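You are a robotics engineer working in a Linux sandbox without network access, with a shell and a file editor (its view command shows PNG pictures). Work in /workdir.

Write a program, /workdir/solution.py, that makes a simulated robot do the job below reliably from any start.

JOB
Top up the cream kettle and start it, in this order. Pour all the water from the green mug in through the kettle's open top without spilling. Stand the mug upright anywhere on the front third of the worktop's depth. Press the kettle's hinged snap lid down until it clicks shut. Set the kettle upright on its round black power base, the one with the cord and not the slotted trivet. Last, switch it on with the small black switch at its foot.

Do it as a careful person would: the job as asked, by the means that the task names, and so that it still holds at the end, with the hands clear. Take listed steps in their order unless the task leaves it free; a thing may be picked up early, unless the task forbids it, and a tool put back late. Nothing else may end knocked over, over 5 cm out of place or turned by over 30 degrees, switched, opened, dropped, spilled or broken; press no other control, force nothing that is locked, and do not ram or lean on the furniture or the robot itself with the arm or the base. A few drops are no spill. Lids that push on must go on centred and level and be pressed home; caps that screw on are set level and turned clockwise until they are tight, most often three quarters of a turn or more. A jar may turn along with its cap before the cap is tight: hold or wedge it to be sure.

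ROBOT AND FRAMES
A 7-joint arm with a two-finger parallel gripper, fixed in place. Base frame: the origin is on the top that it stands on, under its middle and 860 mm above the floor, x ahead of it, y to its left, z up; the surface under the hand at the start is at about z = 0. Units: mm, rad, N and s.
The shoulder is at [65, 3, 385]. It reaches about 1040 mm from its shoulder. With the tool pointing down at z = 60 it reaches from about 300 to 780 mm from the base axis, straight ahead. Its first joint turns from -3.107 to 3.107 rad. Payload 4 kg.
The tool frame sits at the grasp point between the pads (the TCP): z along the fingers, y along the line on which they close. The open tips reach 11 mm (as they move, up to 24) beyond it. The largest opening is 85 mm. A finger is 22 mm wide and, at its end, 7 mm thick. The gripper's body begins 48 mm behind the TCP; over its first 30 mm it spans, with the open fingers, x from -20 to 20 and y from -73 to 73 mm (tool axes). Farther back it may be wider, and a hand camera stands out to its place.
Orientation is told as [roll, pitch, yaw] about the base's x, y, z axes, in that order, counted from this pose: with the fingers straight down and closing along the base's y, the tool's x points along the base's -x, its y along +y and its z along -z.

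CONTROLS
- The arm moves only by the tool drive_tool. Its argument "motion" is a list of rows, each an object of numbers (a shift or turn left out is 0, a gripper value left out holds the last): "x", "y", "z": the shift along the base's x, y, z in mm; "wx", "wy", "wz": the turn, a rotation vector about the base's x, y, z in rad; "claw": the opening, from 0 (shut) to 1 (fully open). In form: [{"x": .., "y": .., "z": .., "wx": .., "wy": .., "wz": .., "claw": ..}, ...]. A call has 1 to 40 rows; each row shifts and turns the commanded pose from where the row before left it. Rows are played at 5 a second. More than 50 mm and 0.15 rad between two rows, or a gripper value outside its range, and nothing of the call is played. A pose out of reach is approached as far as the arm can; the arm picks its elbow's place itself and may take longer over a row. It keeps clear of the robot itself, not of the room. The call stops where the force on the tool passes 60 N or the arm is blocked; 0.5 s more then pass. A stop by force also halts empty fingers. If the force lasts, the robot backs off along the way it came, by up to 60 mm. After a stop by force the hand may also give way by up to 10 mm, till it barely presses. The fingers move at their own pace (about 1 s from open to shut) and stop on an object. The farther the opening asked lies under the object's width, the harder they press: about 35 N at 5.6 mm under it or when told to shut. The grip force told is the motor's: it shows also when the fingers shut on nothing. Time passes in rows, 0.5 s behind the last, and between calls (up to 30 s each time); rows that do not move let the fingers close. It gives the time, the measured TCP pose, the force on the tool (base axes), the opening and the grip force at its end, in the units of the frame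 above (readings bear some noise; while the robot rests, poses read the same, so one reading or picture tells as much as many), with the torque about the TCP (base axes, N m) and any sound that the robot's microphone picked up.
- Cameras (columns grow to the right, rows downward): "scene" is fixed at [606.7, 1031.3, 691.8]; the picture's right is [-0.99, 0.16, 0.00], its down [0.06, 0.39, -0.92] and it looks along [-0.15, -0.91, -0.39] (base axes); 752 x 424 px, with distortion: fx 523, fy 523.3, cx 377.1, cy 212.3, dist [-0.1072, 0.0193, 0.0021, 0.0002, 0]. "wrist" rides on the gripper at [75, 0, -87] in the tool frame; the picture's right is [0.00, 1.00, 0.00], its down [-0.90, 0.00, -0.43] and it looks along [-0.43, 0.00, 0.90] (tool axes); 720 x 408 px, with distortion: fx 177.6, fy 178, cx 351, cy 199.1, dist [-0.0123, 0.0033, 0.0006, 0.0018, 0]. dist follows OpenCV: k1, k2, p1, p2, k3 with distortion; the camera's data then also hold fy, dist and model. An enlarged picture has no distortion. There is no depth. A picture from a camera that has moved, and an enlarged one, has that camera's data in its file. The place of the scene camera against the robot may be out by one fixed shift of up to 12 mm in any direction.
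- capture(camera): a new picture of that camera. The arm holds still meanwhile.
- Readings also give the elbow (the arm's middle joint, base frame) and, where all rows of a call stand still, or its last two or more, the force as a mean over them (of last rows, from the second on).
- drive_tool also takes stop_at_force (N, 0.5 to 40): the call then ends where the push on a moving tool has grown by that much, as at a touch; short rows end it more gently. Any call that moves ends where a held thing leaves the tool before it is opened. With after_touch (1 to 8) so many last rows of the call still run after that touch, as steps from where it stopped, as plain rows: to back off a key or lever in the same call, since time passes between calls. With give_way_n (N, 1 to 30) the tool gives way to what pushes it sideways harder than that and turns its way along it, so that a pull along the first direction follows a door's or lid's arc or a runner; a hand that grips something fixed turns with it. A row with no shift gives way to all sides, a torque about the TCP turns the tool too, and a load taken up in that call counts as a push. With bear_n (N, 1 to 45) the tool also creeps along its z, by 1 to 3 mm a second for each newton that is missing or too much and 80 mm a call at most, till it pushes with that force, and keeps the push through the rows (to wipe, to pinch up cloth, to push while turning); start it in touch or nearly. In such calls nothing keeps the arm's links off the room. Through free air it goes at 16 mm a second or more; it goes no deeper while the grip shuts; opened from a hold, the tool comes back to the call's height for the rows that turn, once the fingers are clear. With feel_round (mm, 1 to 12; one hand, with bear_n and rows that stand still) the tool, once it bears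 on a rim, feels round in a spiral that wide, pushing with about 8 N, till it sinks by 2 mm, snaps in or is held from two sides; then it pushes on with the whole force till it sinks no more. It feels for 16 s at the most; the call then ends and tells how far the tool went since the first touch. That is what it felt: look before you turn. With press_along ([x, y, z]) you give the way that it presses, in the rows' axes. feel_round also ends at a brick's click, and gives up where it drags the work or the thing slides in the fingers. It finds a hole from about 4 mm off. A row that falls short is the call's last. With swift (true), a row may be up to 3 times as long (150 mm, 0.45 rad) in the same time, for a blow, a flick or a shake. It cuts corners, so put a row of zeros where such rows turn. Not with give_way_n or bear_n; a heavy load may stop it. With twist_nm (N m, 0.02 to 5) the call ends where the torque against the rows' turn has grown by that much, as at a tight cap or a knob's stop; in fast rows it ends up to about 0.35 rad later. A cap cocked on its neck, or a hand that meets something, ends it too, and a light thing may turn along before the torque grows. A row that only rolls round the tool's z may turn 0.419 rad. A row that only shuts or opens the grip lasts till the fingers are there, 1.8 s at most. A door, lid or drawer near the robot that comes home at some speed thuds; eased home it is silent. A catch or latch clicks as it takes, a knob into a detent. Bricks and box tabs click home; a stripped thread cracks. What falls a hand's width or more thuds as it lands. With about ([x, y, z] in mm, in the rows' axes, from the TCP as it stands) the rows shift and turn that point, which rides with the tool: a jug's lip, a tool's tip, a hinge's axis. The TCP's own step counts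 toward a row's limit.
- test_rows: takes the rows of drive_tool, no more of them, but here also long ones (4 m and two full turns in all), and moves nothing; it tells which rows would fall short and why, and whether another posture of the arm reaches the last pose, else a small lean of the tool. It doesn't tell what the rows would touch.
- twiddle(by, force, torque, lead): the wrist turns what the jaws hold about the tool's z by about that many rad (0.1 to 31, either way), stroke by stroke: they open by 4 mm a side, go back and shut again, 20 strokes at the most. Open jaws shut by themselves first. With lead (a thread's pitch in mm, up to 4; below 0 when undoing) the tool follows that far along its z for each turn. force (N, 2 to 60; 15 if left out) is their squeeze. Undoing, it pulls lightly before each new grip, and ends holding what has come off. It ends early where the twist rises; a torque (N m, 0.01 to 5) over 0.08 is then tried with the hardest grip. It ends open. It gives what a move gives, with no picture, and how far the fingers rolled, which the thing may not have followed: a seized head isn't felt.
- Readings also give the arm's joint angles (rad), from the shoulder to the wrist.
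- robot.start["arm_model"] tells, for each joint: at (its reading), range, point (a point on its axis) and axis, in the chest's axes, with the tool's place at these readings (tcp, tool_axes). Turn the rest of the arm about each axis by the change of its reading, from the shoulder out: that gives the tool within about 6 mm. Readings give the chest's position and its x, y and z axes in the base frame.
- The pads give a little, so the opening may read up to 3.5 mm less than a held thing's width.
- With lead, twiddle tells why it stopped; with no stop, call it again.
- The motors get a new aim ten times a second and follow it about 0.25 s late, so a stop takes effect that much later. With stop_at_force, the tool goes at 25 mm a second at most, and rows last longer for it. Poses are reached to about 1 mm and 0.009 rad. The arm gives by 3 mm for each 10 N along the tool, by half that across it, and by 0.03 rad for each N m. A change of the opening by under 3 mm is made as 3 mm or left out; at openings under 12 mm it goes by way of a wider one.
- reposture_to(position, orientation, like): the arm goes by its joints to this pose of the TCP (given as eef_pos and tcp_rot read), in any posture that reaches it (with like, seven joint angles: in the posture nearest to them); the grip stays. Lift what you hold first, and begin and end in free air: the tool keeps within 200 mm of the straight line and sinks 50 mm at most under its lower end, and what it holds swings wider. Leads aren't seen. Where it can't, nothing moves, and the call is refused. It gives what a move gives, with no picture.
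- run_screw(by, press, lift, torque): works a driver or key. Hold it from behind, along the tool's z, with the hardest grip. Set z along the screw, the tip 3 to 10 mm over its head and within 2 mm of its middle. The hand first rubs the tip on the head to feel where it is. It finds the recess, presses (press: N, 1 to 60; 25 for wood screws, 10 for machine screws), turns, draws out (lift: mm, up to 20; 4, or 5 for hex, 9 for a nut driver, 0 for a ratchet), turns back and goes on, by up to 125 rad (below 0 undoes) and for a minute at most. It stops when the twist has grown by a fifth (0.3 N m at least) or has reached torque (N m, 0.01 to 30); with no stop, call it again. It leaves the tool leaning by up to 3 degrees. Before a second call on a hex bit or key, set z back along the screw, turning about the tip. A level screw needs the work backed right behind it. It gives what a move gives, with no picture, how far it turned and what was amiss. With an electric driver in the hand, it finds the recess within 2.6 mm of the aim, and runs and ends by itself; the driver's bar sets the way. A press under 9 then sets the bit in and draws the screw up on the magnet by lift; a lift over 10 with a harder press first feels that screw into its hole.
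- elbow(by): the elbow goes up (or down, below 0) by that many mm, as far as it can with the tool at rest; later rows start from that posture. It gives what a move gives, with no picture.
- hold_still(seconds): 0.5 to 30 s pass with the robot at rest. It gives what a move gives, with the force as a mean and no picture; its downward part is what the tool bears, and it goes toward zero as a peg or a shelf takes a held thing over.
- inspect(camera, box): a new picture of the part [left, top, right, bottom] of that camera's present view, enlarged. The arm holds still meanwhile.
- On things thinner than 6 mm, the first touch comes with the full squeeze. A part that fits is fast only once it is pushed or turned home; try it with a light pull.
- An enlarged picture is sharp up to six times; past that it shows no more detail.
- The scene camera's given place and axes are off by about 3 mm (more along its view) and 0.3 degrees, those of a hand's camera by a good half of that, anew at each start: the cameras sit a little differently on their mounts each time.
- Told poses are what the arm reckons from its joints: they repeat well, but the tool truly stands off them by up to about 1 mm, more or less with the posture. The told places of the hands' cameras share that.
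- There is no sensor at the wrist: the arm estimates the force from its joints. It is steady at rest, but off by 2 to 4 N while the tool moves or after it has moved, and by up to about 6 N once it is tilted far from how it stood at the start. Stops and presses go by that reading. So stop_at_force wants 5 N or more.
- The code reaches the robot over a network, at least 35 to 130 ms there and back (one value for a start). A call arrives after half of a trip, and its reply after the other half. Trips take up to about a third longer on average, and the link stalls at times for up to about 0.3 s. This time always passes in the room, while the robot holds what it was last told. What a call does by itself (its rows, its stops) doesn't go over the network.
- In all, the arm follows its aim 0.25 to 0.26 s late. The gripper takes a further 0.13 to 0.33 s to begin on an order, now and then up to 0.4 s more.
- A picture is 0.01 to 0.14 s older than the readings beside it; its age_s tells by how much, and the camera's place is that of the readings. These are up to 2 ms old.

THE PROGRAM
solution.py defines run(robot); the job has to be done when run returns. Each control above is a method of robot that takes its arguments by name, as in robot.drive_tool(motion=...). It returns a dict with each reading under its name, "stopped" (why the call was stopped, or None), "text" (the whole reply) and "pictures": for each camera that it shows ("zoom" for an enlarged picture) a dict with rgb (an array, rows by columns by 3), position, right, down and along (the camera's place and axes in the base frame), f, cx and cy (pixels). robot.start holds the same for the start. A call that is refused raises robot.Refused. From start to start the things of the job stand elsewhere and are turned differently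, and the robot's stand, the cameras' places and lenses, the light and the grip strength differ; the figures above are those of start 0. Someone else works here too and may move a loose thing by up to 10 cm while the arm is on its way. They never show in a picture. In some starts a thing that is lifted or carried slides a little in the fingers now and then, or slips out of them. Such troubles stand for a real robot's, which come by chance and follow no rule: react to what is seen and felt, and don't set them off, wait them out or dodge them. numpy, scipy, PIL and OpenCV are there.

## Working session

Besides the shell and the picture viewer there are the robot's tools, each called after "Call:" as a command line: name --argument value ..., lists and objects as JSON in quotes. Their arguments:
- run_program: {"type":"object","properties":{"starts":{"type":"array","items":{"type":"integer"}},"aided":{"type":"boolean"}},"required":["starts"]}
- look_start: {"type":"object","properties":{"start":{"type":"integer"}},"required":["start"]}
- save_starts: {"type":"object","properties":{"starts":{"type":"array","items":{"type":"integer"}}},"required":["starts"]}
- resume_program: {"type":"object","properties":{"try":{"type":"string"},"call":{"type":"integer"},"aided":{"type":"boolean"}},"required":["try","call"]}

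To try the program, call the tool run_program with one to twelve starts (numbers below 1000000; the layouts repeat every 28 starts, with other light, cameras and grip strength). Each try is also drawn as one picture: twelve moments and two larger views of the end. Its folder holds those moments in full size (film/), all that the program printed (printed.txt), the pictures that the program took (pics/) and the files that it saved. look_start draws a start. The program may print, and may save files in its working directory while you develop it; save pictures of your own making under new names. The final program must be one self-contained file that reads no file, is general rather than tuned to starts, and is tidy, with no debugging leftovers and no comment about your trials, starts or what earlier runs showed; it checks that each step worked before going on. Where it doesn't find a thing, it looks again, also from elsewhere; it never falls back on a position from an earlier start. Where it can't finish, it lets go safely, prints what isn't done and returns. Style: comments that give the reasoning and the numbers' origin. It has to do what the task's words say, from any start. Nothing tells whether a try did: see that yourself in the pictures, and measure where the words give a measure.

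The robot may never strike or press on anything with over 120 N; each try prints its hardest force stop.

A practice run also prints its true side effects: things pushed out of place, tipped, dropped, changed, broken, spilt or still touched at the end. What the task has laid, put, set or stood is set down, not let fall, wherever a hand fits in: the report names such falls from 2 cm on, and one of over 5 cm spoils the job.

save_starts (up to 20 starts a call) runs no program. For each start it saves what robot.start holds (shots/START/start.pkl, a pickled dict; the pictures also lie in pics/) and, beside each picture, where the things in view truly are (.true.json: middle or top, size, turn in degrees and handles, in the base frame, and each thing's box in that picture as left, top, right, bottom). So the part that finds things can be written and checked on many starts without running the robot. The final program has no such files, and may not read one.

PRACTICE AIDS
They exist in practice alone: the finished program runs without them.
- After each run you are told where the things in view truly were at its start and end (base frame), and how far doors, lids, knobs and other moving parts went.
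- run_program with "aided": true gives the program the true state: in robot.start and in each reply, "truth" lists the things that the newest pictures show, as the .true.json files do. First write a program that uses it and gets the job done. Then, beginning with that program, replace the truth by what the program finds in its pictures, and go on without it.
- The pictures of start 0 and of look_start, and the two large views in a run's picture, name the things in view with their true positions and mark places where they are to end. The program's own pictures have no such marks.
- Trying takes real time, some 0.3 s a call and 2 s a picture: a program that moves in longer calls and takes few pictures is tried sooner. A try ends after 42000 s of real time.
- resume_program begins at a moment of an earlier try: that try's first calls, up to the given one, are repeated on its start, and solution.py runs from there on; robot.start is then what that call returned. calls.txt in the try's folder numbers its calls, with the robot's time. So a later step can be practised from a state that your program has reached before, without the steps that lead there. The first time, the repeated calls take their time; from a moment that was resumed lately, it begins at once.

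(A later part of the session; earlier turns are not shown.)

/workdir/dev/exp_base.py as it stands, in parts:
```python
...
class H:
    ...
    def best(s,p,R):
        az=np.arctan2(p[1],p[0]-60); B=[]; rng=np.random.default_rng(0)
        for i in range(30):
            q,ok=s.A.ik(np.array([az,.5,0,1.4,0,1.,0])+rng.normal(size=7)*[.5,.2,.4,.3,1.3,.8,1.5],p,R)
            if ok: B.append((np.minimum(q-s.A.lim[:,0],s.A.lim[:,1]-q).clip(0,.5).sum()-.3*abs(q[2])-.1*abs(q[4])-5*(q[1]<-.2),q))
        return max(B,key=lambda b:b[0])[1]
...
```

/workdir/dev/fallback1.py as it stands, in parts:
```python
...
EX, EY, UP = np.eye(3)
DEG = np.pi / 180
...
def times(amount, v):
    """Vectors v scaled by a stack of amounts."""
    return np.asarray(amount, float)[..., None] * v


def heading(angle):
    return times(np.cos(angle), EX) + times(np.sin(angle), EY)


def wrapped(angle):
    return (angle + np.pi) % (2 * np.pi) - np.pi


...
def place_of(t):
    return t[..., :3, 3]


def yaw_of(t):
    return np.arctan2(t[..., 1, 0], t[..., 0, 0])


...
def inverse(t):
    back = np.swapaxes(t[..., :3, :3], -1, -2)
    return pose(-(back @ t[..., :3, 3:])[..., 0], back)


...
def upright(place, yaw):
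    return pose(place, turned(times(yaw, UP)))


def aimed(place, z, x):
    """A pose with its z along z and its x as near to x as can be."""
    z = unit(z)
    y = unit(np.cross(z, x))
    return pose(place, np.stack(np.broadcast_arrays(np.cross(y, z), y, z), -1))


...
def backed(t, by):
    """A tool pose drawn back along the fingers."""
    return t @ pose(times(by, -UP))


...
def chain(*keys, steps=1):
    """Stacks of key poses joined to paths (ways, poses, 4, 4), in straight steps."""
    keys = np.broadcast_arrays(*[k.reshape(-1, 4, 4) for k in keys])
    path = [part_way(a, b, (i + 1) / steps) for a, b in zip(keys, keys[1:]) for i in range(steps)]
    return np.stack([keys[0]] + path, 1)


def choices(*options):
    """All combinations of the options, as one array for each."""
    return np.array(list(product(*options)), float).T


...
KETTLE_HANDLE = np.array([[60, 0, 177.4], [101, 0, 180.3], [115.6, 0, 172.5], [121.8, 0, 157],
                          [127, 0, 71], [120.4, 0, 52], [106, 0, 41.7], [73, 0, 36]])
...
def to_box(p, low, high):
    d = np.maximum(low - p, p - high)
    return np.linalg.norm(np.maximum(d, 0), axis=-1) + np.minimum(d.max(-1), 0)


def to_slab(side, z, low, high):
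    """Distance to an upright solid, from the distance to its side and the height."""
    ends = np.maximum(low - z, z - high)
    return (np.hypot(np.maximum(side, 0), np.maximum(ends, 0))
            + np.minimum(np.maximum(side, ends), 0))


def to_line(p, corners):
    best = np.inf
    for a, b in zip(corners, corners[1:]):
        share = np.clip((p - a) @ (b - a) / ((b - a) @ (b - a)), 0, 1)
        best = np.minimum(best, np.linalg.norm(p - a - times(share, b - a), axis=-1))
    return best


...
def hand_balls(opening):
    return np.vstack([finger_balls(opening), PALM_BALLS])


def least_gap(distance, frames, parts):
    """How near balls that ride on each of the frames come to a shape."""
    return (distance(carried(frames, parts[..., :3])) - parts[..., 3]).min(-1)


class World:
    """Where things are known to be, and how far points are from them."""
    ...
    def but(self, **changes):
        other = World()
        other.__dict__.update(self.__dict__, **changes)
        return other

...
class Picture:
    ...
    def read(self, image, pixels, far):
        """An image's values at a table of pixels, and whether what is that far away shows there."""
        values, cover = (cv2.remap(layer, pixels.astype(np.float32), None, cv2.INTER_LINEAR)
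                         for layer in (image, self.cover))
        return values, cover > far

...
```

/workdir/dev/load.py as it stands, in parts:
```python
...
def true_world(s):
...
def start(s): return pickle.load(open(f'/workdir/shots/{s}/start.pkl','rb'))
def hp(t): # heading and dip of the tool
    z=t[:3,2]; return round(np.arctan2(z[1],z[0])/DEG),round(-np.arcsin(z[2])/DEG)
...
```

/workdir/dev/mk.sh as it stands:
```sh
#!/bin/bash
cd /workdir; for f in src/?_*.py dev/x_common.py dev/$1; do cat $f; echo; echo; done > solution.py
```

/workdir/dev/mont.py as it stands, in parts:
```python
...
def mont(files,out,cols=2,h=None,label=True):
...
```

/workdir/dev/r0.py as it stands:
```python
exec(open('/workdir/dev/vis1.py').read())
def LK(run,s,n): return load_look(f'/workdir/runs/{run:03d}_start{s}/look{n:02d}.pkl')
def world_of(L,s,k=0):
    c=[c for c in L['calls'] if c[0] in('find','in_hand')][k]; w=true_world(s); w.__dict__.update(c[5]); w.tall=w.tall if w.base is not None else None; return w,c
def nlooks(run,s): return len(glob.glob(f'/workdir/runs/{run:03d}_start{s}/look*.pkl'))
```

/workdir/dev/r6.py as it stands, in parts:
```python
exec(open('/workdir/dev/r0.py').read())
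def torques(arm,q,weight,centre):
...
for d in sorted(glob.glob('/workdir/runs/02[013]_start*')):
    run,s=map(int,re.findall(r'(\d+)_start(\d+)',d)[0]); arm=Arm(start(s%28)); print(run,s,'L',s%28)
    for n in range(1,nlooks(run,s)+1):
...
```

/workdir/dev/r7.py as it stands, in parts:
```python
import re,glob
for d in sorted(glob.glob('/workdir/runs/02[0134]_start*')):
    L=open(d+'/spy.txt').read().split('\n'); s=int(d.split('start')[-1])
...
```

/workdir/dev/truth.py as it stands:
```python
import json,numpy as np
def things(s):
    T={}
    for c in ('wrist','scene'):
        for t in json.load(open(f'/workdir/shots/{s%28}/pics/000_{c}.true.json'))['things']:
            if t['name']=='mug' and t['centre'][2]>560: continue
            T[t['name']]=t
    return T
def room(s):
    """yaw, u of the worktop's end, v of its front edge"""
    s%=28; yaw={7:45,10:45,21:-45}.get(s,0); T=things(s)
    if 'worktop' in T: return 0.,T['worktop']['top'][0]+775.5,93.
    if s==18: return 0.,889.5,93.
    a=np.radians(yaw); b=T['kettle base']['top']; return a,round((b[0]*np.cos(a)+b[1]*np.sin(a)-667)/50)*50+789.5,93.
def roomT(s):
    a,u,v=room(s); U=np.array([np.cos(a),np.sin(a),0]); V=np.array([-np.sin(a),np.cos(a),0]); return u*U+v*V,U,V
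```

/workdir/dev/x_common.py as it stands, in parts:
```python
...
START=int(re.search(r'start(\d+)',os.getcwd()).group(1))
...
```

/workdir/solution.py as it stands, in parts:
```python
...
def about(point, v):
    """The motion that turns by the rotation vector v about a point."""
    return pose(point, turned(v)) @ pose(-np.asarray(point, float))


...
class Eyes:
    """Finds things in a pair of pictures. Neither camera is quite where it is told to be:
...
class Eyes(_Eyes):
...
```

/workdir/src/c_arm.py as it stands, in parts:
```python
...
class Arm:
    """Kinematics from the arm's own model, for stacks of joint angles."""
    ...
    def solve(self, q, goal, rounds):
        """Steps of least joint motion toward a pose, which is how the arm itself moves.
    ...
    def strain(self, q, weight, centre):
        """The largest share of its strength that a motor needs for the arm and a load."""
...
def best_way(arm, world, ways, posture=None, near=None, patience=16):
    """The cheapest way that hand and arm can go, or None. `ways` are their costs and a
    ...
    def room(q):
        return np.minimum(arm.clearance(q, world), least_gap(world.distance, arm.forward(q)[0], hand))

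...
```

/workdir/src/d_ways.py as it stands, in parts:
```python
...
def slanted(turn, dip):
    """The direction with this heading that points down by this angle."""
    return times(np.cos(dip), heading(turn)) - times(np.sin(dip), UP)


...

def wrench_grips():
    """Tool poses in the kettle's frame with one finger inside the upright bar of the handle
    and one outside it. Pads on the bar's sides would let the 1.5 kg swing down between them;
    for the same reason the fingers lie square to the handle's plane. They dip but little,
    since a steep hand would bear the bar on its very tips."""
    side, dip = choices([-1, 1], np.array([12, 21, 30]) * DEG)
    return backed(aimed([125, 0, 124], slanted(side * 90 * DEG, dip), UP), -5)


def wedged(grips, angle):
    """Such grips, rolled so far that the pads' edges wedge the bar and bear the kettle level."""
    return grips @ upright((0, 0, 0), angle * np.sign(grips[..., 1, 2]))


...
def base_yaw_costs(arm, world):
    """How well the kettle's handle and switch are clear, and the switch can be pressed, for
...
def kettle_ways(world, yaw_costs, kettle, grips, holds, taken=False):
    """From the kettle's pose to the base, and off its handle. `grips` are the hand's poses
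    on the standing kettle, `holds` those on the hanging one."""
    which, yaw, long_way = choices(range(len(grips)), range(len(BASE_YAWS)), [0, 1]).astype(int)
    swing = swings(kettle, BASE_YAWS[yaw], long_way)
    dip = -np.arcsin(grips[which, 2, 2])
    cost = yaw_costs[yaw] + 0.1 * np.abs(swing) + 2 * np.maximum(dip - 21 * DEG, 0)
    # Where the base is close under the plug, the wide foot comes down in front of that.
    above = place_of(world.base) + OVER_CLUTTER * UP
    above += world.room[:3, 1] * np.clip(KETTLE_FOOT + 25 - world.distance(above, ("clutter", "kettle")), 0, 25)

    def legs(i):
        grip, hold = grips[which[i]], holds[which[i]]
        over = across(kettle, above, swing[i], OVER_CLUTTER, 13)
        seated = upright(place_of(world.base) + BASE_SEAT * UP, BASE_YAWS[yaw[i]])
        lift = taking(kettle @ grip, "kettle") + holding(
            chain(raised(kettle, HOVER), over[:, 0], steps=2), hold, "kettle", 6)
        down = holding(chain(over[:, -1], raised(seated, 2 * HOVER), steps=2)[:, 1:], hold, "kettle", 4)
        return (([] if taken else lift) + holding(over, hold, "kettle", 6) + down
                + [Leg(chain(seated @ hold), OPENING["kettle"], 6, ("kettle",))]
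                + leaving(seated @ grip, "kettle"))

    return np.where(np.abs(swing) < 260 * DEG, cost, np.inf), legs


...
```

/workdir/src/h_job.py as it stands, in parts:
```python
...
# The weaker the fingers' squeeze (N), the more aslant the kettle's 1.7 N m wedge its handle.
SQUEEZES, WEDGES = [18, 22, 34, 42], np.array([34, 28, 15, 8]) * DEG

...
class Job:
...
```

```bash
cd /workdir; export OMP_NUM_THREADS=1 OPENBLAS_NUM_THREADS=1
cat > dev/t20.py <<'EOF'
exec(open('/workdir/dev/load.py').read())
def body(p):
    side=np.hypot(p[...,0],p[...,1])-np.interp(p[...,2],[15,194],[77.5,60]); return np.minimum(to_slab(side,p[...,2],0,196),to_box(p,np.array([57.7,-13.4,197]),np.array([63.7,13.4,203])))
def bar(p): return to_line(p,KETTLE_HANDLE[2:])-11.4
for c in (84,88,92):
  for b in (-15,0,15,30,45):
    o=[]
    for back in (-5,):
        g=backed(aimed([c,0,179.3],heading((90+b)*DEG),EX),back)
        for op,w in ((46,0),(40,0),(24,0),(30,12),(37,24)):
            path=chain(backed(g,60),g,steps=6)[0] if w==0 and op>30 else wedged(g,w*DEG)[None]
            o.append('op%d w%d: body %4.1f bar %4.1f'%(op,w,least_gap(body,path,hand_balls(op)).min(),least_gap(bar,path,hand_balls(op)).min()))
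    print(c,b,' | '.join(o))
EOF
python3 dev/t20.py
cat > dev/t21.py <<'EOF'
exec(open('/workdir/dev/load.py').read())
side,aside=choices([-1,1],np.array(eval(__import__('os').environ.get('B','[0,15,30]')))*DEG)
G=backed(aimed([88,0,179.3],heading(side*(90*DEG+aside)),EX),-5)
holds=wedged(G,12*DEG)
for s in map(int,sys.argv[1:]):
    arm=Arm(start(s)); w=true_world(s); w.lid=0
    w.mug=w.room@upright([-660+0*s,-90,0],-1.5) if s not in (3,20,21,22) else w.room@upright([-540,-90,0],-1.5)
    yc=base_yaw_costs(arm,w); yaws=range(-180,180,20)
    print('L',s,'     ',' '.join('%4d'%y for y in yaws)); best=None
    for x in (-130,-190,-250,-310,-370):
        o=[]
        for y in yaws:
            k=w.room@upright([x,-125,0],y*DEG); w2=w.but(kettle=k)
            p=best_way(arm,w2,kettle_ways(w2,yc,k,G,holds),patience=6); o.append('%4.1f'%p.cost if p else '   -')
            if p and (not best or p.cost<best[0].cost): best=p,k
        print(x,'%4d'%np.hypot(*(place_of(k)[:2]-[60,0])),' '.join(o),flush=True)
    if best:
        p,k=best; g=inverse(k)@p.paths[1][-1]; e=p.paths[-1][0]@inverse(g); q=p.posture; st=0
        for i,T in enumerate(np.concatenate(p.paths[:5])): q=arm.solve(q,T,4)[0]; st=max(st,(i>2)*arm.strain(q,15,place_of(T@inverse(g))+60*UP))
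        print('best',hp(g),'end yaw',round(wrapped(yaw_of(e)-yaw_of(w.room))/DEG),'st %.1f'%(36*st),q)
EOF
(python3 dev/t21.py 0 18 7 > /tmp/a.txt & python3 dev/t21.py 6 1 21 > /tmp/b.txt; wait); cat /tmp/a.txt /tmp/b.txt
```

```text
84 -15 op46 w0: body -3.8 bar 14.0 | op40 w0: body -3.8 bar 13.1 | op24 w0: body -3.8 bar 10.0 | op30 w12: body -6.5 bar 15.3 | op37 w24: body -15.7 bar 13.6
84 0 op46 w0: body  2.2 bar 12.9 | op40 w0: body  2.3 bar 12.2 | op24 w0: body  1.1 bar  8.9 | op30 w12: body -1.5 bar 14.7 | op37 w24: body -8.2 bar 13.6
84 15 op46 w0: body  6.1 bar  7.3 | op40 w0: body  6.0 bar  6.9 | op24 w0: body  5.7 bar  4.1 | op30 w12: body  3.3 bar 10.4 | op37 w24: body -1.5 bar  9.9
84 30 op46 w0: body  0.4 bar  2.3 | op40 w0: body  0.3 bar  2.2 | op24 w0: body  0.9 bar -0.0 | op30 w12: body -2.8 bar  6.3 | op37 w24: body -7.2 bar  7.8
84 45 op46 w0: body -4.1 bar -3.8 | op40 w0: body -4.3 bar -4.0 | op24 w0: body -4.4 bar -2.7 | op30 w12: body -7.4 bar  1.5 | op37 w24: body -10.8 bar  6.8
88 -15 op46 w0: body -2.4 bar 10.6 | op40 w0: body -2.4 bar  9.5 | op24 w0: body -2.4 bar  6.3 | op30 w12: body -3.0 bar 11.7 | op37 w24: body -12.2 bar 11.7
88 0 op46 w0: body  6.1 bar  9.7 | op40 w0: body  5.9 bar  9.0 | op24 w0: body  5.0 bar  5.9 | op30 w12: body  2.4 bar 11.5 | op37 w24: body -4.4 bar 12.2
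88 15 op46 w0: body  9.9 bar  4.1 | op40 w0: body  9.7 bar  3.6 | op24 w0: body  9.7 bar  1.0 | op30 w12: body  7.1 bar  7.1 | op37 w24: body  2.3 bar  9.3
88 30 op46 w0: body  4.1 bar -1.2 | op40 w0: body  3.4 bar -1.4 | op24 w0: body  3.7 bar -3.4 | op30 w12: body  1.1 bar  3.0 | op37 w24: body -3.3 bar  7.5
88 45 op46 w0: body -0.2 bar -6.1 | op40 w0: body -1.3 bar -6.4 | op24 w0: body -1.7 bar -6.1 | op30 w12: body -3.4 bar -0.4 | op37 w24: body -6.8 bar  5.8
92 -15 op46 w0: body -0.8 bar  7.0 | op40 w0: body -0.8 bar  5.8 | op24 w0: body -0.8 bar  2.7 | op30 w12: body -0.8 bar  8.0 | op37 w24: body -8.7 bar 10.2
92 0 op46 w0: body 10.0 bar  6.6 | op40 w0: body  9.7 bar  6.0 | op24 w0: body  8.9 bar  3.2 | op30 w12: body  6.3 bar  8.4 | op37 w24: body -0.7 bar 10.8
92 15 op46 w0: body 13.4 bar  1.1 | op40 w0: body 13.2 bar  0.5 | op24 w0: body 13.6 bar -1.8 | op30 w12: body 11.0 bar  4.1 | op37 w24: body  6.2 bar  9.3
92 30 op46 w0: body  7.7 bar -4.4 | op40 w0: body  7.0 bar -4.7 | op24 w0: body  7.0 bar -6.5 | op30 w12: body  5.0 bar -0.2 | op37 w24: body  0.6 bar  7.0
92 45 op46 w0: body  3.8 bar -8.8 | op40 w0: body  2.7 bar -8.6 | op24 w0: body  1.8 bar -9.8 | op30 w12: body  0.5 bar -3.9 | op37 w24: body -2.8 bar  2.7
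L 0       -180 -160 -140 -120 -100  -80  -60  -40  -20    0   20   40   60   80  100  120  140  160
-130  707  1.0  1.4  1.3  1.6    -    -    -    -    -    -    -    -    -    -    -    -  2.6  1.2
-190  647  1.5  1.2  1.3  1.7    -    -    -    -    -    -    -    -    -    -    -    -    -  1.3
-250  587  1.6  1.8  2.2    -    -    -    -    -    -    -    -    -    -    -    -    -    -  2.2
-310  528  2.0  1.7  2.6    -    -    -    -    -    -    -    -    -    -    -    -    -    -  2.2
-370  468  2.0    -    -    -    -    -    -    -    -    -    -    -    -    -    -    -    -  2.6
best (105, 0) end yaw -180 st 32.9 [0.2  1.67 1.32 1.31 0.93 0.32 1.94]
L 18       -180 -160 -140 -120 -100  -80  -60  -40  -20    0   20   40   60   80  100  120  140  160
-130  707  1.4  1.5  1.6  2.5    -    -    -    -    -    -    -    -    -    -    -    -    -  1.7
-190  647  3.0  1.7  2.2    -    -    -    -    -    -    -    -    -    -    -    -    -    -  4.0
-250  587  2.1  2.5    -    -    -    -    -    -    -    -    -    -    -    -    -    -    -  2.9
-310  528  4.3    -    -    -    -    -    -    -    -    -    -    -    -    -    -    -    -  2.4
-370  468  2.9    -    -    -    -    -    -    -    -    -    -    -    -    -    -    -    -    -
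best (105, 0) end yaw -175 st 35.1 [0.17 1.72 1.41 1.19 0.76 0.27 2.07]
L 7       -180 -160 -140 -120 -100  -80  -60  -40  -20    0   20   40   60   80  100  120  140  160
-130  675  1.4  1.1  1.5  1.5    -    -    -    -    -    -    -    -    -    -    -    -    -  1.5
-190  615  1.6  1.6  1.9  1.9    -    -    -    -    -    -    -    -    -    -    -    -    -  2.6
-250  555  1.8  2.1    -    -    -    -    -    -    -    -    -    -    -    -    -    -    -  2.7
-310  495  2.6    -    -    -    -    -    -    -    -    -    -    -    -    -    -    -    -    -
-370  435  2.9    -    -    -    -    -    -    -    -    -    -    -    -    -    -    -    -    -
best (90, 0) end yaw -155 st 33.8 [0.81 1.36 0.79 1.56 2.16 0.78 1.15]
L 6       -180 -160 -140 -120 -100  -80  -60  -40  -20    0   20   40   60   80  100  120  140  160
-130  707  1.3  1.9  1.6    -    -    -    -    -    -    -    -    -    -    -    -    -    -  1.3
-190  647  1.5  1.6  1.9  2.5    -    -    -    -    -    -    -    -    -    -    -    -    -  1.3
-250  587  4.3  2.0    -    -    -    -    -    -    -    -    -    -    -    -    -    -    -  3.6
-310  528  2.2  3.0    -    -    -    -    -    -    -    -    -    -    -    -    -    -    -  3.3
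-370  468  2.7    -    -    -    -    -    -    -    -    -    -    -    -    -    -    -    -    -
best (120, 0) end yaw 170 st 33.7 [0.15 1.8  1.54 1.28 0.69 0.12 2.03]
L 1       -180 -160 -140 -120 -100  -80  -60  -40  -20    0   20   40   60   80  100  120  140  160
-130  657  1.1  1.1  1.2  1.4    -    -    -    -    -    -    -    -  3.0    -    -  2.5  1.9  0.8
-190  597  1.3  1.0  1.2  1.8    -    -    -    -    -    -    -    -  2.9    -  2.4    -    -  2.1
-250  537  1.4  1.3  1.5    -    -    -    -    -    -    -    -    -  3.1  3.1    -    -    -  2.2
-310  478  1.6  2.0    -    -    -    -    -    -    -    -    -  3.1  3.1    -    -    -    -  1.9
-370  418  1.2  1.7    -    -    -    -    -    -    -    -    -    -    -    -    -    -  1.5  1.2
best (120, 0) end yaw 160 st 29.5 [0.29 1.66 1.29 1.44 0.83 0.36 2.02]
L 21       -180 -160 -140 -120 -100  -80  -60  -40  -20    0   20   40   60   80  100  120  140  160
-130  628  1.3  1.1  1.1  1.5    -    -    -    -    -    -    -    -    -    -    -  2.2  1.9  1.0
-190  568  1.3  1.2  1.4    -    -    -    -    -    -    -    -    -    -    -    -    -    -  2.0
-250  509  1.6  1.6    -    -    -    -    -    -    -    -    -    -    -    -    -    -    -  1.8
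-310  449  1.6  1.7    -    -    -    -    -    -    -    -    -    -    -    -    -    -  2.6  1.7
-370  390    -    -    -    -    -    -    -    -    -    -    -    -    -    -    -    -  0.9    -
best (120, 0) end yaw 150 st 32.2 [-0.64  1.52  1.03  1.29  0.94  0.68  2.08]
```

```bash
cd /workdir; rm -rf dev/src_v2; cp -r src dev/src_v2; python3 - <<'EOF'
p='src/d_ways.py'; s=open(p).read()
old=s[s.index('def wrench_grips('):s.index('def wedged(')]
new='''def wrench_grips():
    """Tool poses in the kettle's frame with one finger under the top bar of the handle and one
    over it. Pads on the bar's sides would let the 1.5 kg swing down between them. With the
    hand level, the kettle hangs from the lower finger and needs no friction to stay there.
    The loop leaves that finger 5 mm or more on either side."""
    side, aside = choices([-1, 1], np.array([0, 10, 20]) * DEG)
    middles = times(89 - 7 * aside, EX) + 179.3 * UP
    return backed(aimed(middles, heading(side * (90 * DEG + aside)), EX), -4)


'''
s=s.replace(old,new)
old='''    dip = -np.arcsin(grips[which, 2, 2])
    cost = yaw_costs[yaw] + 0.1 * np.abs(swing) + 2 * np.maximum(dip - 21 * DEG, 0)
'''
new='''    cost = yaw_costs[yaw] + 0.1 * np.abs(swing)
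'''
assert old in s; s=s.replace(old,new); open(p,'w').write(s)
p='src/h_job.py'; s=open(p).read()
s=s.replace("np.array([34, 28, 15, 8]) * DEG","np.array([23, 18, 6, 3]) * DEG").replace("1.7 N m","1.3 N m"); open(p,'w').write(s)
EOF
cat dev/log.py > dev/k1.py; cat >> dev/k1.py <<'EOF'
STR={546:28,550:38,555:19,513:20,522:19,530:22,551:40,552:22,519:22,515:39,517:38,535:35}
def _pour(s): s.strength=STR.get(START,28)
Job.pour=_pour; Job.stand_mug=Job.shut_lid=lambda s:None
_wi=World.__init__
def _winit(s): _wi(s); s.lid=0
World.__init__=_winit
EOF
dev/mk.sh k1.py
for s in 024_start546 024_start550 024_start555 021_start522 021_start530 023_start551 024_start552 021_start519; do echo $s $(grep -m1 "seat_kettle>find_base>look" runs/$s/spy.txt); done
```

```text
024_start546 LOOK 15 call 67 seat_kettle>find_base>look
024_start550 LOOK 15 call 72 seat_kettle>find_base>look
024_start555 LOOK 18 call 85 seat_kettle>find_base>look
021_start522 LOOK 23 call 112 seat_kettle>find_base>look
021_start530 LOOK 24 call 111 seat_kettle>find_base>look
023_start551 LOOK 15 call 68 seat_kettle>find_base>look
024_start552 LOOK 15 call 67 seat_kettle>find_base>look
021_start519 LOOK 16 call 76 seat_kettle>find_base>look
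```

Call:
resume_program --try "024_start546" --call 67 --aided true

```text
start 546: the program ran to its end; ended at 227 s after 65 calls; force stops 4, the hardest at 69 N; side effects: kettle tipped; spilled 15 ml or g; kettle is still touched; something was spilt; picture: runs/025_start546/film.png
truly, at the start (base frame, mm): mug middle [358.0, 16.0, 48.0], turned 100.0 degrees; kettle middle [720.0, -12.0, 98.0], turned 174.0 degrees; kettle lid middle [698.0, -10.0, 256.0], turned to 81.9 degrees (shut 0.0, open 82.0); kettle base top [717.0, -496.0, 17.0], turned 180.0 degrees; kettle switch middle [706.0, 86.0, 22.0], turned to -0.0 degrees (shut 0.0, open 14.0); tumbler middle [400.0, -560.0, 626.0], turned 180.0 degrees; mug middle [260.0, -560.0, 628.0], turned 155.0 degrees
truly, at the end (base frame, mm): mug middle [356.0, -7.0, 48.0], turned 94.0 degrees; kettle middle [690.0, -1.0, 143.0], turned -154.0 degrees; kettle lid middle [782.0, 35.0, 178.0], turned to -0.0 degrees (shut 0.0, open 82.0); kettle base top [717.0, -496.0, 17.0], turned 180.0 degrees; kettle switch middle [583.0, 61.0, 122.0], turned to -0.0 degrees (shut 0.0, open 14.0); aubergine middle [499.0, -235.0, 63.0], turned 172.0 degrees; top wide drawer middle [612.0, -96.0, -128.0], slid to 0.0 (shut 0.0, open 380.0); aubergine middle [519.0, -350.0, 62.0], turned -168.0 degrees; wooden board middle [470.0, -290.0, 11.0], turned -177.0 degrees
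truly, parts that move: kettle lid turns from 0 (shut) to 82 (open) degrees: 81.9 at the start, -0 to 81.9 on the way, -0 at the end; kettle switch turns from 0 (shut) to 14 (open) degrees: -0 at the start, -0 to -0 on the way, -0 at the end; kitchen scale tare button slides from 0 (shut) to 2 (open) mm: -0 at the start, -0 to -0 on the way, -0 at the end; top wide drawer slides from 0 (shut) to 380 (open) mm: 0 at the start, 0 to 0 on the way, 0 at the end
Trying to pour the water: the worktop's corner is not seen.
Trying to set the kettle on its base: the kettle is not seen in the hand.
Trying to set the kettle on its base: a move fell short.
Trying to set the kettle on its base: a move fell short.
Trying to set the kettle on its base: a move was stopped: stopped in row 8: the force on the tool passed its limit at 69 N (the readings are from after the stop); the commanded pose is now the measured one.
Trying to set the kettle on its base: a move was stopped: stopped in row 5: the force on the tool passed its limit at 64 N (the readings are from after the stop); the commanded pose is now the measured one.
Trying to set the kettle on its base: a move was stopped: stopped in row 5: the force on the tool passed its limit at 63 N (the readings are from after the stop); the commanded pose is now the measured one.
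Not done: set the kettle on its base; switch it on
calls 65 real 649 cpu 30
```

```bash
cd /workdir; sed -n '/seat_kettle>come_to/,$p' runs/025_start546/spy.txt | grep -v "^    plan make_ready" | cut -c1-200 | head -34; ls runs/025_start546 runs/025_start546/pics | tr '\n' ' '; cat dev/mont.py
```

```text
    LOOK 7 call 34 seat_kettle>come_to>look
    find kettle at [751 -17   0] chg [ 0 -5  0] [ 0  0 -1] ERR [-1 -2  0] [ 0  0 -1] q 0.43 [1984 1166] 0.1s lid 0
  35 grasp drive 176.7 [644  76 180] F [-5  4  1] w 46.0 0   
  36 grasp drive 180.9 [666 -12 180] F [-5  2  1] w 46.0 0   
  37 seat_kett drive 182.8 [666 -12 179] F [-8  3  2] w 25.2 29   
  38 seat_kett drive 185.2 [665 -11 192] F [ -5   2 -14] w 30.0 29   [(kettle, [[716, -9, 107], 174, 5])]
  39 seat_kett drive 188.1 [667 -12 330] F [ -5   3 -15] w 30.0 22   [(kettle, [[673, 1, 223], -174, 48])]
  40 look captu [(kettle, [[672, 2, 222], -173, 48])]
  41 look captu [(kettle, [[671, 2, 223], -173, 49])]
    LOOK 8 call 41 seat_kettle>check_hold>look
    in_hand kettle at None chg - ERR - q -0.06 [2412  832] 2.4s tilt None
    TROUBLE the kettle is not seen in the hand
  42 look captu [(kettle, [[673, 2, 223], -173, 48])]
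    LOOK 9 call 43 run>free_hand>look
    in_hand kettle at None chg - ERR - q -0.11 [2352 1011] 2.3s tilt None
    TROUBLE the kettle is not seen in the hand
    plan plan put_down 0.00 0.1s
  44 put_down drive 194.8 [668 -12 331] F [ -4   3 -13] w 31.2 20   [(kettle, [[674, 2, 224], -173, 48])]
  45 put_down drive 197.2 [674 -11 246] F [-9  5 51] w 25.9 21   [(kettle, [[677, 10, 144], -175, 49])]
    TROUBLE a move fell short
    LOOK 10 call 47 run>free_hand>look
    in_hand kettle at None chg - ERR - q -0.12 [1905  785] 2.5s tilt None
    TROUBLE the kettle is not seen in the hand
    plan plan put_down 0.79 0.1s
  48 put_down drive 201.6 [703  -8 245] F [-2  5 20] w 27.6 16   [(kettle, [[694, 12, 142], -175, 55])]
    TROUBLE a move fell short
    LOOK 11 call 50 run>free_hand>look
    in_hand kettle at None chg - ERR - q -0.10 [2310 1036] 2.4s tilt None
    TROUBLE the kettle is not seen in the hand
    plan plan put_down 0.36 0.1s
  51 put_down drive 205.6 [693  -9 246] F [-2  6 28] w 27.1 16   [(kettle, [[689, 11, 143], -175, 53])]
  52 put_down drive 207.7 [699 -33 245] F [-5  3 -4] w 28.1 15 stopped in row 8: the force on the tool passed its limit at   [(kettle, [[685, -4, 143], -153, 52])]
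    TROUBLE a move was stopped: stopped in row 8: the force on the tool passed its limit at 69 N (the readings are from after the stop); the commanded pose is now the measured one
    LOOK 12 call 54 run>free_hand>look
runs/025_start546: calls.txt film film.png look01.pkl look02.pkl look03.pkl look04.pkl look05.pkl look06.pkl look07.pkl look08.pkl look09.pkl look10.pkl look11.pkl look12.pkl look13.pkl look14.pkl pics printed.txt solution.py spy.txt  runs/025_start546/pics: 082_scene.json 082_scene.png 083_wrist.json 083_wrist.png 084_scene.json 084_scene.png 086_wrist.json 086_wrist.png 087_scene.json 087_scene.png 093_wrist.json 093_wrist.png 094_scene.json 094_scene.png 095_wrist.json 095_wrist.png 096_scene.json 096_scene.png 101_wrist.json 101_wrist.png 102_scene.json 102_scene.png 106_wrist.json 106_wrist.png 107_scene.json 107_scene.png 119_wrist.json 119_wrist.png 120_scene.json 120_scene.png 127_wrist.json 127_wrist.png 128_scene.json 128_scene.png 129_wrist.json 129_wrist.png 130_scene.json 130_scene.png 133_wrist.json 133_wrist.png 134_scene.json 134_scene.png 136_wrist.json 136_wrist.png 137_scene.json 137_scene.png 140_wrist.json 140_wrist.png 141_scene.json 141_scene.png 144_wrist.json 144_wrist.png 145_scene.json 145_scene.png 148_wrist.json 148_wrist.png 149_scene.json 149_scene.png import sys,cv2,numpy as np
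def mont(files,out,cols=2,h=None,label=True):
    ims=[cv2.imread(f) if isinstance(f,str) else f for f in files]
    if h: ims=[cv2.resize(i,(int(i.shape[1]*h/i.shape[0]),h),interpolation=cv2.INTER_AREA if i.shape[0]>h else cv2.INTER_CUBIC) for i in ims]
    H=max(i.shape[0] for i in ims); W=max(i.shape[1] for i in ims)
    rows=(len(ims)+cols-1)//cols
    M=np.zeros((rows*H,cols*W,3),np.uint8)
    for k,i in enumerate(ims):
        if label and isinstance(files[k],str): cv2.putText(i,files[k].split('/')[-1][:-4],(4,14),0,.5,(0,255,255),1)
        M[k//cols*H:k//cols*H+i.shape[0],k%cols*W:k%cols*W+i.shape[1]]=i
    cv2.imwrite(out,M)
if __name__=='__main__':
    mont(sys.argv[4:],sys.argv[1],int(sys.argv[2]),int(sys.argv[3]) or None)
```

```bash
cd /workdir; cat > dev/lk.py <<'EOF'
import sys,pickle,cv2,numpy as np
sys.path.insert(0,'/workdir/dev'); from mont import mont
ims=[]
for a in sys.argv[2:]:
    d,n=a.split(':'); L=pickle.load(open(f'/workdir/runs/{d}/look{int(n):02d}.pkl','rb'))
    for c in ('wrist','scene'):
        im=cv2.imdecode(L['pics'][c]['rgb'],1)[...,::-1].copy(); ims.append(im)
mont(ims,sys.argv[1],2,360)
EOF
python3 dev/lk.py view/a.png 025_start546:7 025_start546:8 024_start546:18
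```

```text
(no output)
```

View /workdir/view/a.png

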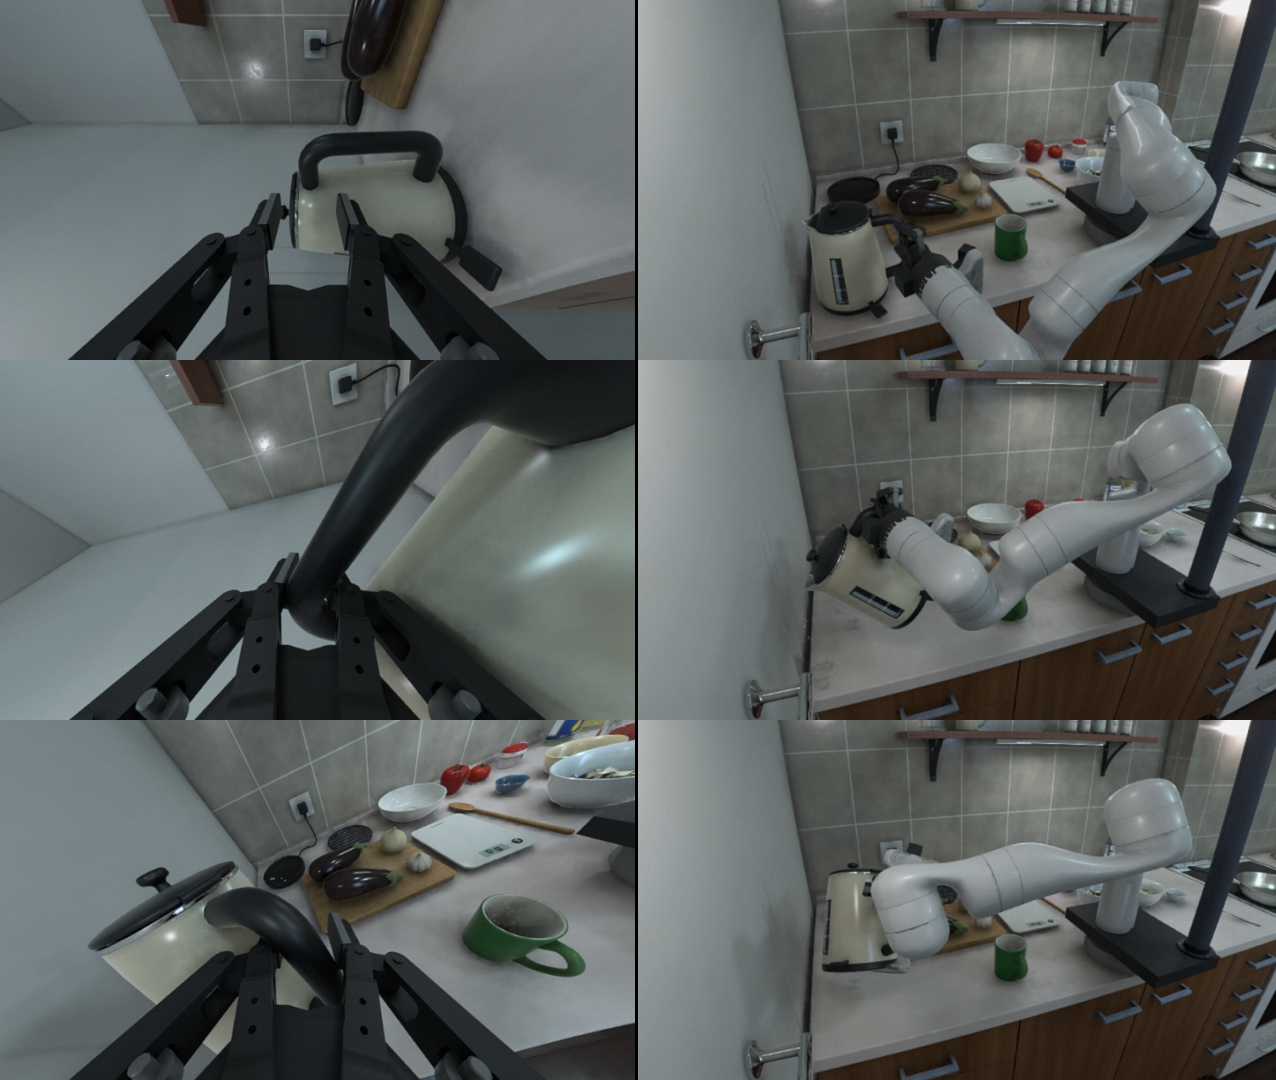

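```bash
cd /workdir; cp -r src dev/src_topbar; cp dev/src_v2/*.py src/; export OMP_NUM_THREADS=1 OPENBLAS_NUM_THREADS=1; pip list 2>/dev/null | grep -i -E "mujoco|bullet|numba|torch|matplotlib"
cat > dev/t20.py <<'EOF'
exec(open('/workdir/dev/load.py').read())
def body(p):
    side=np.hypot(p[...,0],p[...,1])-np.interp(p[...,2],[15,194],[77.5,60]); return to_slab(side,p[...,2],0,196)
for dip in (12,21):
  for b in (-10,0,5,10,15,20,25):
    o=[]
    g=backed(aimed([125,0,124],slanted((90-b)*DEG,dip*DEG),UP),-5)
    for op,w in ((46,0),(24,0),(30,12),(37,24),(43,34)):
        path=chain(backed(g,60),g,steps=6)[0] if w==0 and op>30 else wedged(g,w*DEG)[None]
        o.append('op%d w%d: %4.1f'%(op,w,least_gap(body,path,hand_balls(op)).min()))
    print(dip,b,' | '.join(o))
EOF
python3 dev/t20.py
cat > dev/r8.py <<'EOF'
exec(open('/workdir/dev/r0.py').read())
import re
def hold_angles(tool,k):
    h=inverse(k)@tool; z=h[:3,2]; s=np.sign(z[1])
    bias=90-s*np.arctan2(z[1],z[0])/DEG; dip=-np.arcsin(z[2])/DEG
    up=k[2,:3]  # world up in the kettle frame
    return 'tcp %s toward-hand %3.0f dip %3.0f  pitch(body down) %3.0f side %3.0f'%(place_of(h).round().astype(int),bias,dip,np.arcsin(up[0])/DEG,s*np.arcsin(up[1])/DEG)
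for d in sorted(glob.glob('/workdir/runs/02[0134]_start*')):
    run,s=map(int,re.findall(r'(\d+)_start(\d+)',d)[0]); o=[]
    for n in range(1,nlooks(run,s)+1):
        L=LK(run,s,n)
        for c in L['calls']:
            if c[0]=='in_hand' and c[1]=='kettle' and c[4] is not None and 'seat_kettle' in L['by']: o.append('w%.0f '%L['width']+hold_angles(L['tool'],c[6] if c[6] is not None else c[4]))
    print(s,o[0].replace('toward-hand','th').replace('pitch(body down)','p'),'||',o[-1].replace('toward-hand','th').replace('pitch(body down)','p'))
EOF
python3 dev/r8.py
```

```text
12 -10 op46 w0: 13.8 | op24 w0: 22.3 | op30 w12: 19.3 | op37 w24: 17.9 | op43 w34: 18.4
12 0 op46 w0:  6.3 | op24 w0: 14.4 | op30 w12: 12.4 | op37 w24: 11.9 | op43 w34: 12.7
12 5 op46 w0:  3.1 | op24 w0:  9.3 | op30 w12:  8.1 | op37 w24:  8.1 | op43 w34: 10.0
12 10 op46 w0: -1.1 | op24 w0:  3.4 | op30 w12:  2.4 | op37 w24:  3.7 | op43 w34:  6.3
12 15 op46 w0: -5.7 | op24 w0: -3.6 | op30 w12: -3.7 | op37 w24: -1.7 | op43 w34:  1.5
12 20 op46 w0: -11.7 | op24 w0: -10.8 | op30 w12: -10.8 | op37 w24: -8.1 | op43 w34: -3.9
12 25 op46 w0: -18.2 | op24 w0: -17.6 | op30 w12: -17.5 | op37 w24: -14.6 | op43 w34: -10.2
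21 -10 op46 w0: 13.0 | op24 w0: 21.7 | op30 w12: 19.1 | op37 w24: 16.9 | op43 w34: 16.9
21 0 op46 w0:  6.6 | op24 w0: 14.1 | op30 w12: 12.1 | op37 w24: 11.4 | op43 w34: 12.2
21 5 op46 w0:  3.5 | op24 w0:  8.5 | op30 w12:  7.6 | op37 w24:  7.6 | op43 w34:  9.2
21 10 op46 w0: -0.6 | op24 w0:  2.5 | op30 w12:  2.1 | op37 w24:  2.8 | op43 w34:  5.5
21 15 op46 w0: -5.5 | op24 w0: -4.2 | op30 w12: -4.3 | op37 w24: -2.6 | op43 w34:  1.1
21 20 op46 w0: -11.1 | op24 w0: -10.6 | op30 w12: -11.0 | op37 w24: -8.8 | op43 w34: -4.7
21 25 op46 w0: -17.8 | op24 w0: -17.0 | op30 w12: -17.1 | op37 w24: -14.4 | op43 w34: -9.9
28 w36 tcp [124  12 126] th   2 dip  26  p   7 side   5 || w36 tcp [123  12 126] th  -1 dip  28  p   0 side  -1
508 w35 tcp [123  11 125] th  -1 dip  31  p  -3 side   1 || w37 tcp [122  10 126] th  -4 dip  29  p   0 side  -1
510 w32 tcp [122   8 127] th  -3 dip  10  p   4 side  -1 || w33 tcp [122   7 129] th  -3 dip  10  p   0 side  -2
511 w37 tcp [122   9 129] th  -3 dip  20  p   4 side  -1 || w38 tcp [121  11 131] th  -6 dip  21  p   0 side  -0
513 w44 tcp [120   7 131] th  -9 dip  17  p   1 side  -4 || w44 tcp [121   7 132] th  -5 dip  13  p   0 side  -2
515 w32 tcp [126  12 124] th   6 dip  30  p   6 side   9 || w32 tcp [125  14 125] th   3 dip  28  p   0 side  -1
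516 w37 tcp [120  11 130] th -13 dip  26  p   8 side  -3 || w37 tcp [121  11 130] th -10 dip  24  p   0 side  -1
517 w32 tcp [124   9 124] th   2 dip  36  p   4 side   6 || w33 tcp [125  15 126] th   1 dip  27  p  -3 side   0
519 w34 tcp [121   6 135] th  -7 dip  26  p  -8 side  -5 || w37 tcp [121   4 137] th  -4 dip  16  p   1 side  -3
520 w37 tcp [122   8 125] th  -5 dip  29  p   0 side  -1 || w38 tcp [122   7 127] th  -9 dip  29  p  -0 side  -0
521 w35 tcp [122   7 128] th  -3 dip  20  p   5 side  -1 || w36 tcp [122   7 128] th  -4 dip  20  p   1 side  -1
522 w38 tcp [124   9 128] th  -1 dip  20  p  -8 side  -1 || w44 tcp [122   9 134] th  -3 dip   8  p   0 side  -1
530 w38 tcp [122  12 127] th  -7 dip  25  p  -5 side  -6 || w38 tcp [120   7 129] th  -9 dip  27  p   0 side  -1
551 w32 tcp [124   9 124] th  -1 dip  23  p   5 side   2 || w35 tcp [124  12 126] th   2 dip  27  p   5 side   4
535 w35 tcp [125  13 124] th   4 dip  27  p   5 side   6 || w34 tcp [126  16 125] th   2 dip  25  p   0 side  -1
538 w36 tcp [121   8 130] th  -4 dip  10  p  -0 side  -2 || w36 tcp [122   8 130] th  -3 dip   9  p   0 side  -1
546 w37 tcp [104   3 149] th -77 dip -20  p  36 side -23 || w37 tcp [104   3 149] th -77 dip -20  p  36 side -23
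550 w37 tcp [125  13 126] th   7 dip  21  p  12 side   8 || w36 tcp [124  11 126] th  -1 dip  29  p   5 side   5
552 w40 tcp [120   8 130] th  -7 dip  19  p  -1 side  -2 || w41 tcp [120   8 130] th  -8 dip  17  p  -0 side  -2
554 w40 tcp [121   8 131] th  -8 dip  17  p   4 side  -3 || w41 tcp [123   7 131] th  -4 dip  14  p   0 side  -2
555 w37 tcp [123  12 128] th  -2 dip  20  p  -6 side  -1 || w37 tcp [123  12 128] th  -4 dip  21  p   2 side  -1
556 w38 tcp [121   9 128] th  -2 dip  21  p   1 side   0 || w38 tcp [121   9 128] th  -4 dip  22  p   1 side  -1
557 w37 tcp [121   6 129] th  -7 dip  17  p   2 side  -4 || w39 tcp [121   6 130] th  -4 dip  14  p  -0 side  -2
558 w37 tcp [123   7 125] th  -4 dip  30  p  -1 side   0 || w37 tcp [121   8 127] th  -9 dip  29  p   2 side  -2
559 w29 tcp [123   8 125] th  -2 dip  21  p   1 side  -0 || w30 tcp [123   7 125] th  -3 dip  22  p   1 side  -1
579 w30 tcp [122   6 126] th  -2 dip  20  p   3 side  -1 || w31 tcp [122   6 125] th  -3 dip  20  p   1 side  -1
```

```bash
cd /workdir; cat dev/k1.py > dev/k2.py; cat >> dev/k2.py <<'EOF'
_wedged=wedged
def wedged(grips,angle):
    return about([124,0,124],times(-np.sign(grips[...,1,2])*11*DEG,UP))@_wedged(grips,angle)
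def _fh(s):
    if s.held: raise SystemExit
Job.free_hand=_fh
Job.switch_on=lambda s:None
_room=Eyes.room
def _r(s,g):
    r=_room(s,g); return s.W.room if r is None else r
Eyes.room=_r
EOF
sed -i 's/    finally: print(.calls/    except SystemExit: pass\n    finally: print(\x27calls/' dev/k2.py; dev/mk.sh k2.py; python3 -c "import ast;ast.parse(open('solution.py').read())"; grep -n "SystemExit" solution.py
```

```text
1924:    except SystemExit: pass
1936:    if s.held: raise SystemExit
```

Call:
resume_program --try "024_start546" --call 67 --aided true

```text
start 546: the program ran to its end; ended at 237 s after 62 calls; force stops 0; side effects: none; picture: runs/026_start546/film.png
truly, at the start (base frame, mm): mug middle [358.0, 16.0, 48.0], turned 100.0 degrees; kettle middle [720.0, -12.0, 98.0], turned 174.0 degrees; kettle lid middle [698.0, -10.0, 256.0], turned to 81.9 degrees (shut 0.0, open 82.0); kettle base top [717.0, -496.0, 17.0], turned 180.0 degrees; kettle switch middle [706.0, 86.0, 22.0], turned to -0.0 degrees (shut 0.0, open 14.0); tumbler middle [400.0, -560.0, 626.0], turned 180.0 degrees; mug middle [260.0, -560.0, 628.0], turned 155.0 degrees
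truly, at the end (base frame, mm): mug middle [356.0, -7.0, 48.0], turned 94.0 degrees; kettle middle [690.0, -502.0, 114.0], turned -174.0 degrees; kettle lid middle [718.0, -499.0, 215.0], turned to -0.0 degrees (shut 0.0, open 82.0); kettle switch middle [656.0, -409.0, 38.0], turned to 0.0 degrees (shut 0.0, open 14.0); aubergine middle [519.0, -350.0, 62.0], turned -168.0 degrees; kettle base plug middle [550.0, -631.0, 160.0], turned 180.0 degrees; kettle base middle [717.0, -496.0, 12.0], turned 160.0 degrees; kettle base cord middle [575.0, -604.0, 38.0]; aubergine middle [499.0, -235.0, 63.0], turned 172.0 degrees; wooden board middle [470.0, -290.0, 11.0], turned -177.0 degrees; trivet middle [420.0, -525.0, 9.0], turned 180.0 degrees; onion middle [345.0, -350.0, 61.0], turned 180.0 degrees; garlic bulb middle [340.0, -240.0, 48.0], turned 180.0 degrees; serving bowl middle [180.0, -515.0, 38.0], turned 180.0 degrees; top wide drawer middle [612.0, -96.0, -128.0], slid to 0.0 (shut 0.0, open 380.0)
truly, parts that move: kettle lid turns from 0 (shut) to 82 (open) degrees: 81.9 at the start, -0 to 81.9 on the way, -0 at the end; kettle switch turns from 0 (shut) to 14 (open) degrees: -0 at the start, -0 to -0 on the way, 0 at the end; top wide drawer slides from 0 (shut) to 380 (open) mm: 0 at the start, 0 to 0 on the way, 0 at the end; kitchen scale tare button slides from 0 (shut) to 2 (open) mm: -0 at the start, -0 to -0 on the way, -0 at the end
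Done.
calls 62 real 191 cpu 22
```

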